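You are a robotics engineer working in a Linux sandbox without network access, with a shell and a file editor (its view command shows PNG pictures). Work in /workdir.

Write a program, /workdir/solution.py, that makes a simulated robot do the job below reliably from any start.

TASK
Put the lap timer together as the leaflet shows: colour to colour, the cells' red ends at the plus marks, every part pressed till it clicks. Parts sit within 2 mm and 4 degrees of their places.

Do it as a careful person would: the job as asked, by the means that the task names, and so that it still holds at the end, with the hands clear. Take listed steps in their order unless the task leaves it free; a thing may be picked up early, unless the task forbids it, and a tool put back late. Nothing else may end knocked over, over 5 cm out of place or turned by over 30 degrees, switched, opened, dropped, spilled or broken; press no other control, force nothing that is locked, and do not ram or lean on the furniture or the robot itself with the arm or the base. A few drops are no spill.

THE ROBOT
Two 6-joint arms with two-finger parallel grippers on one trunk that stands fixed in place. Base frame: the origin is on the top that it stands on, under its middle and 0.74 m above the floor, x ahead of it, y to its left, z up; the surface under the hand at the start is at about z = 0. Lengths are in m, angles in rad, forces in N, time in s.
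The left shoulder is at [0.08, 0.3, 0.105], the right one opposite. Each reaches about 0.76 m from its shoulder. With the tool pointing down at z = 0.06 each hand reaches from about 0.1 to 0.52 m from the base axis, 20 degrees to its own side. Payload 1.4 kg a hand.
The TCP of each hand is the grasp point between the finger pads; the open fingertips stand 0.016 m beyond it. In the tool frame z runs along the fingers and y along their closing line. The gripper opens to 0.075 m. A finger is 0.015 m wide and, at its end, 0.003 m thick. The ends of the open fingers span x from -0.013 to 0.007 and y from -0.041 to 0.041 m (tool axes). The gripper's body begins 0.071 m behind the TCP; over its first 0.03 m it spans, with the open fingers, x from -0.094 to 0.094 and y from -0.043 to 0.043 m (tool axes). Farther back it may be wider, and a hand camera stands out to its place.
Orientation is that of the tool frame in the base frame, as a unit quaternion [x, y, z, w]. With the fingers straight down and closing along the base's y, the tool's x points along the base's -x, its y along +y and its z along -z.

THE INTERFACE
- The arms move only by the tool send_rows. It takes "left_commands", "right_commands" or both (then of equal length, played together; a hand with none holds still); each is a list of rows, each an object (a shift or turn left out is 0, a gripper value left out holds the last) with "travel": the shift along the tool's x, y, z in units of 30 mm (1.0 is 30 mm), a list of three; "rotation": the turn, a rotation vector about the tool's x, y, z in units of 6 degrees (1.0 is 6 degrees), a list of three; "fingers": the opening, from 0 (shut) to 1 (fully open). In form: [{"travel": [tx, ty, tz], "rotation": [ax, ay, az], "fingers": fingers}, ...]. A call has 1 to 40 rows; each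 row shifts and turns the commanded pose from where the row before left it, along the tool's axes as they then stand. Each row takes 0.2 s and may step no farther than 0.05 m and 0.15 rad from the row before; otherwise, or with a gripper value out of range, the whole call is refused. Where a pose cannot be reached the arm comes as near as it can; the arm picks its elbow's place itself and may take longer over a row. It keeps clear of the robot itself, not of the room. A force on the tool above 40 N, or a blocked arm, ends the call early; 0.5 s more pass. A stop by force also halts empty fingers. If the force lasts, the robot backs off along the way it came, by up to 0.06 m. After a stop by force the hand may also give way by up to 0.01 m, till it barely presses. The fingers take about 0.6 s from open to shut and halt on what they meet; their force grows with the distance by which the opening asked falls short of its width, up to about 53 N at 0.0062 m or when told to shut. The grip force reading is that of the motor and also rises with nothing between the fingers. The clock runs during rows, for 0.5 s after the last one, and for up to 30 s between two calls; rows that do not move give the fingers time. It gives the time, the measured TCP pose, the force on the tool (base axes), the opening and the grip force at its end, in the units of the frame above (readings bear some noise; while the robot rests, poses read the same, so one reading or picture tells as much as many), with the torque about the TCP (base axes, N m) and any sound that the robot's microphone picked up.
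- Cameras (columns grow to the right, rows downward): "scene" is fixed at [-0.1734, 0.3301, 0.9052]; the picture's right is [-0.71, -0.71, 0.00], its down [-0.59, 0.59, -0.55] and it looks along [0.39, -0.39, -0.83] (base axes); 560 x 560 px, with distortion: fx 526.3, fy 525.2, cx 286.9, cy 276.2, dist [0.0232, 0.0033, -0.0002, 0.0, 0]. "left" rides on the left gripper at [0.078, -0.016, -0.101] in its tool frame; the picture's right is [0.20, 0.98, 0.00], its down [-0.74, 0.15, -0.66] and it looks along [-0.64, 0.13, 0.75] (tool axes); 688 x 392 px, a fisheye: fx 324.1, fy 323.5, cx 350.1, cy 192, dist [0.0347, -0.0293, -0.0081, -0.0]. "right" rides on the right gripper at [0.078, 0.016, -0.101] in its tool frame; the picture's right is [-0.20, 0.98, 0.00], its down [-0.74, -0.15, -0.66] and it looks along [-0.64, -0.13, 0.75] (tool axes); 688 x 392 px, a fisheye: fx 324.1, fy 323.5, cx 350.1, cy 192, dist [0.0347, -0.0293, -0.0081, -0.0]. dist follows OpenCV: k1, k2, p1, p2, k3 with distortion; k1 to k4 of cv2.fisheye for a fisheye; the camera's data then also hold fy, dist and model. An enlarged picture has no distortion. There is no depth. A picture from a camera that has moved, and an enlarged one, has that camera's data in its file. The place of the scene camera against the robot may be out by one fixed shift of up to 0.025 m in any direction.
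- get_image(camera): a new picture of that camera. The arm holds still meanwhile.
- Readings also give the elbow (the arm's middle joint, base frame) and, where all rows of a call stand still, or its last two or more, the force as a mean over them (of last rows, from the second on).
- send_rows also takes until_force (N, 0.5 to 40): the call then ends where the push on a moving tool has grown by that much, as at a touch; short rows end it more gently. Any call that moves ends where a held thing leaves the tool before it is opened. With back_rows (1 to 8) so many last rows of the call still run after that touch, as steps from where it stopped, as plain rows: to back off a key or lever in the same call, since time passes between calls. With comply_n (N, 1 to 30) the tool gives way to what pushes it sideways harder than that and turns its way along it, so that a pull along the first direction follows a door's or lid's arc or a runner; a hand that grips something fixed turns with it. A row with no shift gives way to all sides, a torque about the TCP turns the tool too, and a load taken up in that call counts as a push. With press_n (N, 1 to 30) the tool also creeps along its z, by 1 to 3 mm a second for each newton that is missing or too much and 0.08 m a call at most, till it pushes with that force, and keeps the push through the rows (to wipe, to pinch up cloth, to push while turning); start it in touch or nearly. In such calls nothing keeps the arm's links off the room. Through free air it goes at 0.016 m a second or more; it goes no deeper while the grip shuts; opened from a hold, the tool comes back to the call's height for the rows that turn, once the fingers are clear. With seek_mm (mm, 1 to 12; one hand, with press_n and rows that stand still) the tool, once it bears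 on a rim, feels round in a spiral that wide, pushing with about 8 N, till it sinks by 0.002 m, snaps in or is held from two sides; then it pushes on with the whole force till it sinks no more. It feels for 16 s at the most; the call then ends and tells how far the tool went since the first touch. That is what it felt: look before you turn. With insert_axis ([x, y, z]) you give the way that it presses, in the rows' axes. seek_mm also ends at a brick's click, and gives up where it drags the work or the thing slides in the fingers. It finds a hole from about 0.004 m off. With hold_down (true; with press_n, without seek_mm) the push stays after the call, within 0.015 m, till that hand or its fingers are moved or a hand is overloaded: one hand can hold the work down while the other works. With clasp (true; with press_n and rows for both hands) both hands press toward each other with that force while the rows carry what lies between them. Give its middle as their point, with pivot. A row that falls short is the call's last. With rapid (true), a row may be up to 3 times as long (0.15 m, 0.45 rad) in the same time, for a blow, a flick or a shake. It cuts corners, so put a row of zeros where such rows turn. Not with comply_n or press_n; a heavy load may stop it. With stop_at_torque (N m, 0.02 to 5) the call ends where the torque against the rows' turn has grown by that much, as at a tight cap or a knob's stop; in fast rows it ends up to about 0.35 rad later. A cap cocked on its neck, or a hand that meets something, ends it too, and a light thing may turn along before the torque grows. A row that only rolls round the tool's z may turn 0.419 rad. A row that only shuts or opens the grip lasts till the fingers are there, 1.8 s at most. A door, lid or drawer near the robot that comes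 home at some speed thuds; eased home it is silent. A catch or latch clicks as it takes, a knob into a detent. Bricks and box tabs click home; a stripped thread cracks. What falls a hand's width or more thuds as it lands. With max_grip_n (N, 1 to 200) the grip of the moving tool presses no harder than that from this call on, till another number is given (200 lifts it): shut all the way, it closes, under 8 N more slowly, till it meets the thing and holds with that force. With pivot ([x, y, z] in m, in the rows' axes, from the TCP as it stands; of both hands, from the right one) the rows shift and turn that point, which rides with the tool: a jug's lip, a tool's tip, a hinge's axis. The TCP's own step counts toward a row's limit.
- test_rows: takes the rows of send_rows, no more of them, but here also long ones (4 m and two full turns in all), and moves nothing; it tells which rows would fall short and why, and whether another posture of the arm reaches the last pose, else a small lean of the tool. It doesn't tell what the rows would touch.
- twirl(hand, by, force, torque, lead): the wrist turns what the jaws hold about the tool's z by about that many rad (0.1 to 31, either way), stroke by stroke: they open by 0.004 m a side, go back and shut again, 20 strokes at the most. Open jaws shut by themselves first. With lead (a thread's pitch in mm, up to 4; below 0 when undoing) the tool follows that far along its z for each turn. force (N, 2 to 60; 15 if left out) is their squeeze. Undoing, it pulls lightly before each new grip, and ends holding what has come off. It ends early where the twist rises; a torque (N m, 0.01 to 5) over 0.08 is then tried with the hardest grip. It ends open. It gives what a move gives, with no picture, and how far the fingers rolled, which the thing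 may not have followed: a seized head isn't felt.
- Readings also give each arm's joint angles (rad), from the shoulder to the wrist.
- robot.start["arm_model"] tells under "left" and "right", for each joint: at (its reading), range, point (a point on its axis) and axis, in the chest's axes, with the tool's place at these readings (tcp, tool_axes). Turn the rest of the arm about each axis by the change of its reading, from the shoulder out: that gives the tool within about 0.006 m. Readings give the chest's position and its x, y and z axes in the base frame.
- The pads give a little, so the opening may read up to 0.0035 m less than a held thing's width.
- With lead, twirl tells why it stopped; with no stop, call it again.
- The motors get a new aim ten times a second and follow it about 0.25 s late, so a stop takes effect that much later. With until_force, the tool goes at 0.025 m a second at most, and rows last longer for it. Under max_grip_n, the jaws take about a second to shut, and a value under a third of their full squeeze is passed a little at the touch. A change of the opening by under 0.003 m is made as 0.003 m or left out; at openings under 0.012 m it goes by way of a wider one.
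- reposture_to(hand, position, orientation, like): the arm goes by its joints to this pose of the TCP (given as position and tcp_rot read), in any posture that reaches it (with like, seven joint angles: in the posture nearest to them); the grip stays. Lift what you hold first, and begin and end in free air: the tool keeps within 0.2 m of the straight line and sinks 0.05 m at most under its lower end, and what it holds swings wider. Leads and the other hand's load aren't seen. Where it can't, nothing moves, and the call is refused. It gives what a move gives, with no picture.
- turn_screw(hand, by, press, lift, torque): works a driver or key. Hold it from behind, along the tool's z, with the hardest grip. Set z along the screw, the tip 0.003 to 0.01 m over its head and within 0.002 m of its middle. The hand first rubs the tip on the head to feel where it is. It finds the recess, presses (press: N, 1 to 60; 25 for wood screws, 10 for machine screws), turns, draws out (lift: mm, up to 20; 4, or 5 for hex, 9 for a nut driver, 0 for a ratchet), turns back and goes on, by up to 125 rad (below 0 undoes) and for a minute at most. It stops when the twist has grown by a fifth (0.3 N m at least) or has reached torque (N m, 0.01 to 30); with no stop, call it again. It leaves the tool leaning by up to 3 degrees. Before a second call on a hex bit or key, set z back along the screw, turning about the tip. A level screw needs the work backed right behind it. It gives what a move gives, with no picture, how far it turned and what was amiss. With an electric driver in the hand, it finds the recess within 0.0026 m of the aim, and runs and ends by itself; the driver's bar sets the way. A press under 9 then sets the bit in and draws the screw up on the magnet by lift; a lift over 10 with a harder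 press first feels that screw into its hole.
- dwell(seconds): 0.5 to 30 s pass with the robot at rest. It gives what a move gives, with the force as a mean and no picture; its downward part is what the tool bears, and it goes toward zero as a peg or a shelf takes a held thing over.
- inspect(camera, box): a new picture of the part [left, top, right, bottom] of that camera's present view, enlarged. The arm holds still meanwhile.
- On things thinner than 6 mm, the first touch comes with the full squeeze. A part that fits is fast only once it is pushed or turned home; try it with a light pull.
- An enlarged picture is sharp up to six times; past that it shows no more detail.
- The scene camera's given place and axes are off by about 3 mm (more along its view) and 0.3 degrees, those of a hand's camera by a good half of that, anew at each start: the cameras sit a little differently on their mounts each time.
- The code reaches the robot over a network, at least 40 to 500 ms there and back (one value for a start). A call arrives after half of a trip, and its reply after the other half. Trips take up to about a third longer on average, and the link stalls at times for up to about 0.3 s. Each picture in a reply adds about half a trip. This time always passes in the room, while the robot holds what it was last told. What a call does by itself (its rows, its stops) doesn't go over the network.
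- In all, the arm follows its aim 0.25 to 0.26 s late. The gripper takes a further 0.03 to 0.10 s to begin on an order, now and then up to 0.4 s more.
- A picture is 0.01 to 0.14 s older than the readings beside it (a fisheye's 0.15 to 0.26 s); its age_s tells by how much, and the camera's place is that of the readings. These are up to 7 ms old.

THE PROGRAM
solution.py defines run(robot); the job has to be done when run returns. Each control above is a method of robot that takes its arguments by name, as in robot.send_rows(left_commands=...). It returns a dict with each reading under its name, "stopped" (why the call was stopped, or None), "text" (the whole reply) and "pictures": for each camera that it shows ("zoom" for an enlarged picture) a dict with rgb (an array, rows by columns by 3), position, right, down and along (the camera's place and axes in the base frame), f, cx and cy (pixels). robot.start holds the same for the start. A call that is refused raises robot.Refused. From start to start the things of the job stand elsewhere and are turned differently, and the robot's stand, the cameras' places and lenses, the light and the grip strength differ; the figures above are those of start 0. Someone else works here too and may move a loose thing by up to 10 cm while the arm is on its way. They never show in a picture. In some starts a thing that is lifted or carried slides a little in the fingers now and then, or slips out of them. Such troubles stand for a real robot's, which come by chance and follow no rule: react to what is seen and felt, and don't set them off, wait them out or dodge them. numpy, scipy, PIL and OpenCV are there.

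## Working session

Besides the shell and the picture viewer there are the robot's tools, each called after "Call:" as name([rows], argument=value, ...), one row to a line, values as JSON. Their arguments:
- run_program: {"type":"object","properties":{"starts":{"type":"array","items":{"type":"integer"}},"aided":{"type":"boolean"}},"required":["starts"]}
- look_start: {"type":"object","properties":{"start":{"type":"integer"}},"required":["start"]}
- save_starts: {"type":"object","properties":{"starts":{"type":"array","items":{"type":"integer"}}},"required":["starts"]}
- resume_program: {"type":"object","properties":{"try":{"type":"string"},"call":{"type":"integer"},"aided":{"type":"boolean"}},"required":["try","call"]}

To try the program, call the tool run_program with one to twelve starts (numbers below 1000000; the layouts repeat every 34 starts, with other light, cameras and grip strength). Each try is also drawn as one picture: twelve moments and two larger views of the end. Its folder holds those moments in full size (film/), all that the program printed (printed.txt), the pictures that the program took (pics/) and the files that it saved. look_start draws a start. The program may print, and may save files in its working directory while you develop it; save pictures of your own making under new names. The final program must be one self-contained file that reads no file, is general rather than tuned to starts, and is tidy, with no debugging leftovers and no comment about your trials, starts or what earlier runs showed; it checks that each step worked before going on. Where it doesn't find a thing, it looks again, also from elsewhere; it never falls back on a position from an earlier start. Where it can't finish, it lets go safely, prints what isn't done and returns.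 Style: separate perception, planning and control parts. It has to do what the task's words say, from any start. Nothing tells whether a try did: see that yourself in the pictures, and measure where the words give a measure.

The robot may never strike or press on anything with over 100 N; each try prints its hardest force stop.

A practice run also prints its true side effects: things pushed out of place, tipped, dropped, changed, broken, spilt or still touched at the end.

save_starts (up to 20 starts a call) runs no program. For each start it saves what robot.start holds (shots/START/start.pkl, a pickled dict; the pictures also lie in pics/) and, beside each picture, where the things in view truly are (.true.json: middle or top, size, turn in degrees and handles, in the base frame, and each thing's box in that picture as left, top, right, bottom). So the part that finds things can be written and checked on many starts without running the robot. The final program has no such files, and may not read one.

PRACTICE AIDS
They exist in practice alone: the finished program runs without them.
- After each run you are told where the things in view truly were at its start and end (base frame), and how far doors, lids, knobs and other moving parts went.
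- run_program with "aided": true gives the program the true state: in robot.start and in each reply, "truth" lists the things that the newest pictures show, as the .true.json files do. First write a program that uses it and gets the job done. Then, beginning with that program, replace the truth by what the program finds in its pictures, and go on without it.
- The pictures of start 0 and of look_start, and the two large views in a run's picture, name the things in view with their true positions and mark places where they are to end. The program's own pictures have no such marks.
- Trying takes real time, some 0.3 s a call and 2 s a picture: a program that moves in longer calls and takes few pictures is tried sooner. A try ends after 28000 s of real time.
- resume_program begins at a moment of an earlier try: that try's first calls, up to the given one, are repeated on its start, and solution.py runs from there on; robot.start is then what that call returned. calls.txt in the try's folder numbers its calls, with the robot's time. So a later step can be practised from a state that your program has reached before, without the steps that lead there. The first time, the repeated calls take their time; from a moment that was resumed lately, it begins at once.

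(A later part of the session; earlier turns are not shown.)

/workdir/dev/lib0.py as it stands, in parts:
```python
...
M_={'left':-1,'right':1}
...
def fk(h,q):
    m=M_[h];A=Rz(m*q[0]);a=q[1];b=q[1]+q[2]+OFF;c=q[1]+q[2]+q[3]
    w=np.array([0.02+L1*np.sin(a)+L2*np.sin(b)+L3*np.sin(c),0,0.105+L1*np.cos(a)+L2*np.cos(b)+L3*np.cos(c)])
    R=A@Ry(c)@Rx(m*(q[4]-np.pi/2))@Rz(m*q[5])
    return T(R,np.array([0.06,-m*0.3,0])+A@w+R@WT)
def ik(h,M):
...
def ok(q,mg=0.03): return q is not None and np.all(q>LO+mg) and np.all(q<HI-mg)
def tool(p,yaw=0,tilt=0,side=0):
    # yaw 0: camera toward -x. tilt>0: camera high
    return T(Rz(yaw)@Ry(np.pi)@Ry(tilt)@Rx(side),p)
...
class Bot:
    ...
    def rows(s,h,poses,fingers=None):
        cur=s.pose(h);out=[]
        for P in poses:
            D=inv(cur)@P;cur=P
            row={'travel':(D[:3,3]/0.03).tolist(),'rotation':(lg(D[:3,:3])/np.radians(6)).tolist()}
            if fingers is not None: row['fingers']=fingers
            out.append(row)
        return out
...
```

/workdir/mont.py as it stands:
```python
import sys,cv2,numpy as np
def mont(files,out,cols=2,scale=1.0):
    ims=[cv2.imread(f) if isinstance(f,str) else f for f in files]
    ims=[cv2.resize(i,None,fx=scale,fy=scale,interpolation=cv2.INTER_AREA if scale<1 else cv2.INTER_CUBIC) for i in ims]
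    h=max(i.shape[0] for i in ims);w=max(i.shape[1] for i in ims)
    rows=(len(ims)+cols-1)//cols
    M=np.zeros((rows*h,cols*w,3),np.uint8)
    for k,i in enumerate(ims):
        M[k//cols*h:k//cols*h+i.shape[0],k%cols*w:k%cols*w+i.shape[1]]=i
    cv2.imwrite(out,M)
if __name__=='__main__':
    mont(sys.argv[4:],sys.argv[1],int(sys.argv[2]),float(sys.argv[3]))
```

View /workdir/v/a.png

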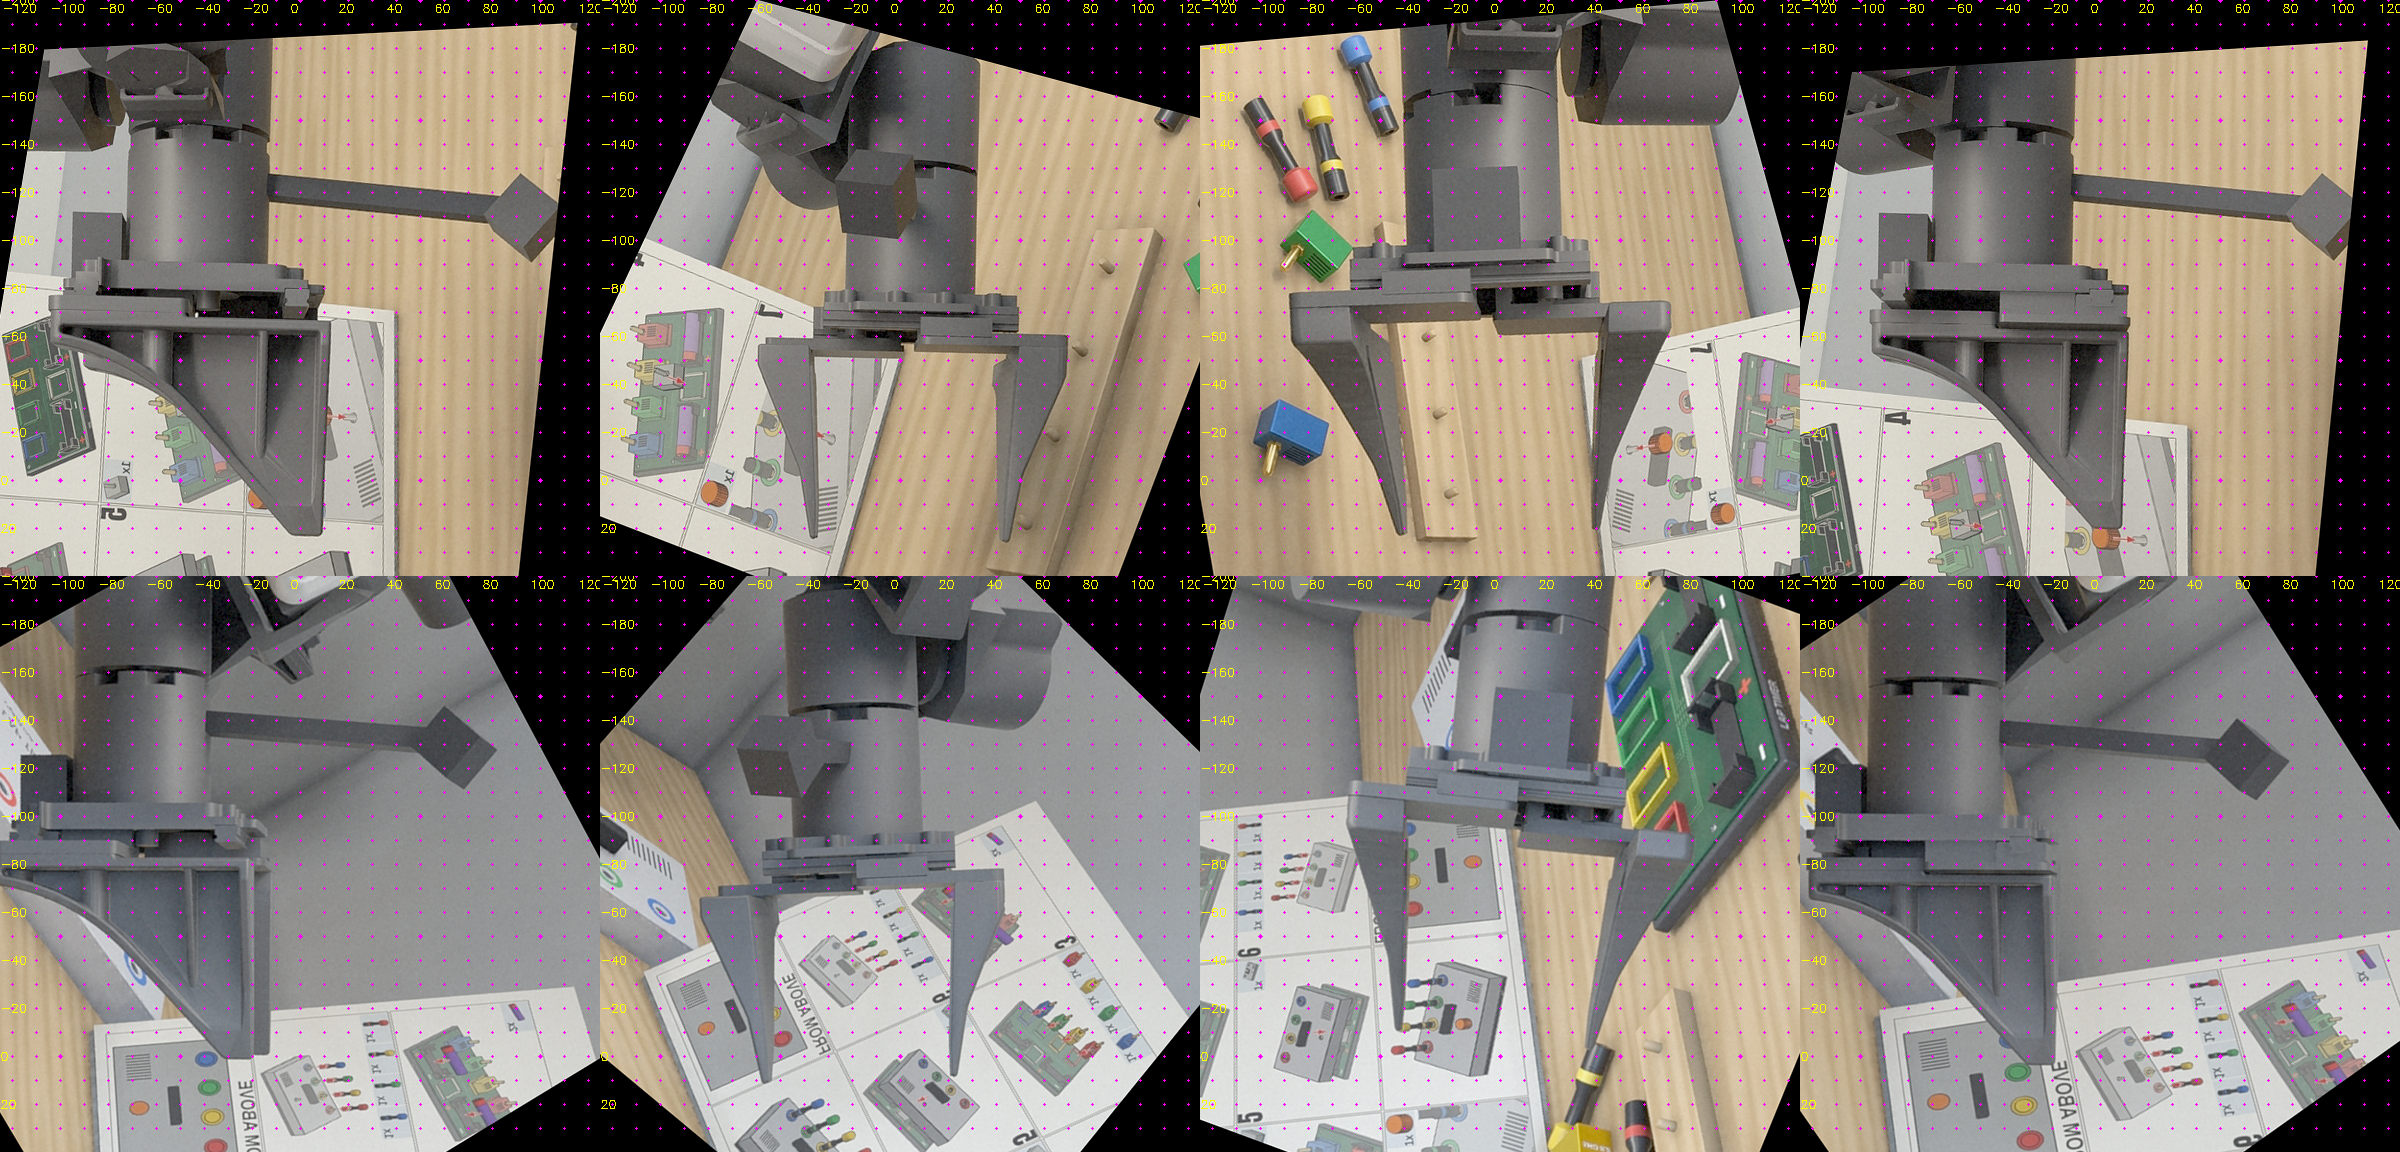

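```bash
cd /workdir && python mont.py v/a.png 3 1.2 shots/18/pics/000_scene.png shots/2/pics/000_scene.png shots/27/pics/000_scene.png shots/14/pics/000_scene.png shots/9/pics/000_scene.png shots/30/pics/000_scene.png
```

```text
(no output)
```

View /workdir/v/a.png

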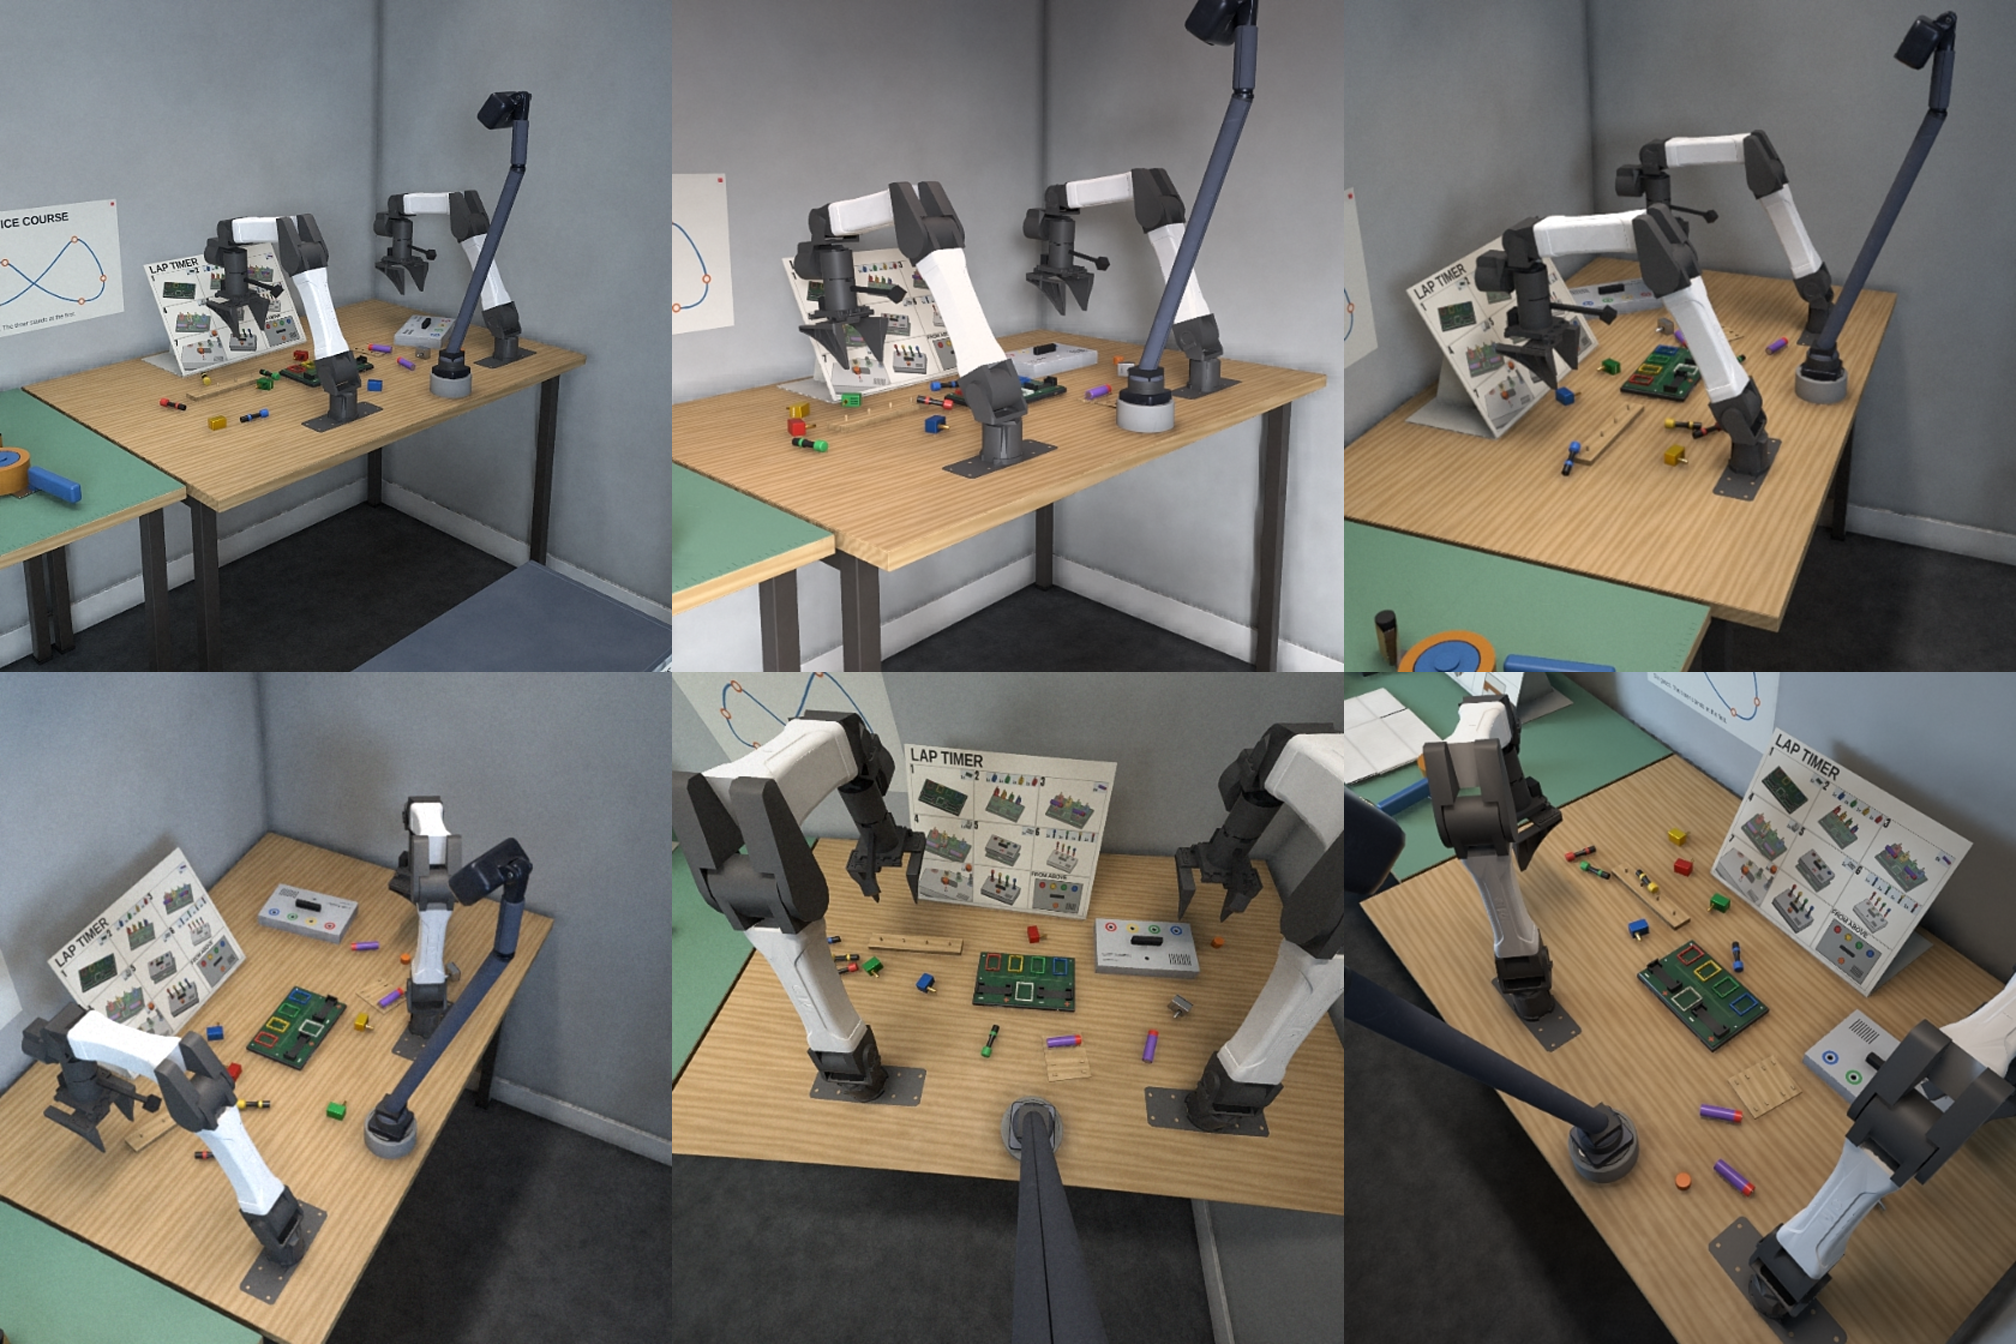

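```bash
cd /workdir && cat > solution.py <<'E'
import sys;sys.path.insert(0,'/workdir/dev')
from lib0 import *
def run(robot):
    b=Bot(robot);rng=np.random.default_rng(int(abs(robot.start['pictures']['scene']['f'])*10));out=[]
    t0=time.time()
    for it in range(260):
        h='left' if it%2 else 'right'
        while True:
            p=[rng.uniform(-.05,.32),-M_[h]*rng.uniform(-.15,.55),rng.uniform(.015,.12)]
            G=tool(p,rng.uniform(-np.pi,np.pi),rng.uniform(-.85,.6),rng.normal()*.2)
            q=ik(h,G)
            if ok(q,.03): break
        q0=b.q(h);n=12
        P=[fk(h,q0+(q-q0)*i/n) for i in range(1,n+1)]
        try: r=robot.test_rows(**{h+'_commands':b.rows(h,P)})
        except robot.Refused as e: r={'text':'REFUSED '+str(e)}
        out.append((h,q0,q,{k:v for k,v in r.items() if k!='pictures'}))
        if it<0: print(r)
    pickle.dump(out,open('self.pkl','wb'))
E
```

```text
(no output)
```

Call:
run_program(starts=[9], aided=true)

```text
start 9: the program ran to its end; ended at 39 s after 260 calls; force stops 0; side effects: none; picture: runs/010_start9/film.png
truly, at the start (base frame, m): red receiver middle [0.428, 0.011, 0.011], turned -83.0 degrees; yellow receiver middle [0.209, 0.431, 0.011], turned 2.0 degrees; green receiver middle [0.302, 0.355, 0.011], turned -138.0 degrees; blue receiver middle [0.272, 0.231, 0.011], turned -121.0 degrees; purple cell middle [0.17, -0.218, 0.009], turned -17.0 degrees; purple cell middle [0.166, -0.053, 0.013], turned -79.0 degrees; processor module middle [0.252, -0.277, 0.014], turned 142.0 degrees; grey timer lid middle [0.403, -0.225, 0.024], turned -90.0 degrees; red stub aerial middle [0.292, 0.426, 0.008], turned -162.0 degrees; yellow stub aerial middle [0.327, 0.436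, 0.008], turned -162.0 degrees; green stub aerial middle [0.157, 0.088, 0.008], turned -95.0 degrees; blue stub aerial middle [0.368, 0.492, 0.008], turned -69.0 degrees; orange menu knob middle [0.436, -0.395, 0.008], turned 155.0 degrees; peg block middle [0.38, 0.285, 0.011], turned -90.0 degrees; leaflet middle [0.601, 0.099, 0.133], turned -95.0 degrees; timer base middle [0.3, 0.03, 0.016], turned -90.0 degrees
truly, at the end (base frame, m): red receiver middle [0.428, 0.011, 0.011], turned -83.0 degrees; yellow receiver middle [0.209, 0.431, 0.011], turned 2.0 degrees; green receiver middle [0.302, 0.355, 0.011], turned -138.0 degrees; blue receiver middle [0.272, 0.231, 0.011], turned -121.0 degrees; purple cell middle [0.17, -0.218, 0.009], turned -17.0 degrees; purple cell middle [0.166, -0.053, 0.013], turned -79.0 degrees; processor module middle [0.252, -0.277, 0.014], turned 142.0 degrees; grey timer lid middle [0.403, -0.225, 0.024], turned -90.0 degrees; red stub aerial middle [0.292, 0.426, 0.008], turned -162.0 degrees; yellow stub aerial middle [0.327, 0.436, 0.008], turned -162.0 degrees; green stub aerial middle [0.157, 0.088, 0.008], turned -95.0 degrees; blue stub aerial middle [0.368, 0.492, 0.008], turned -69.0 degrees; orange menu knob middle [0.436, -0.395, 0.008], turned 155.0 degrees; peg block middle [0.38, 0.285, 0.011], turned -90.0 degrees; leaflet middle [0.601, 0.099, 0.133], turned -95.0 degrees; timer base middle [0.3, 0.03, 0.016], turned -90.0 degrees
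```

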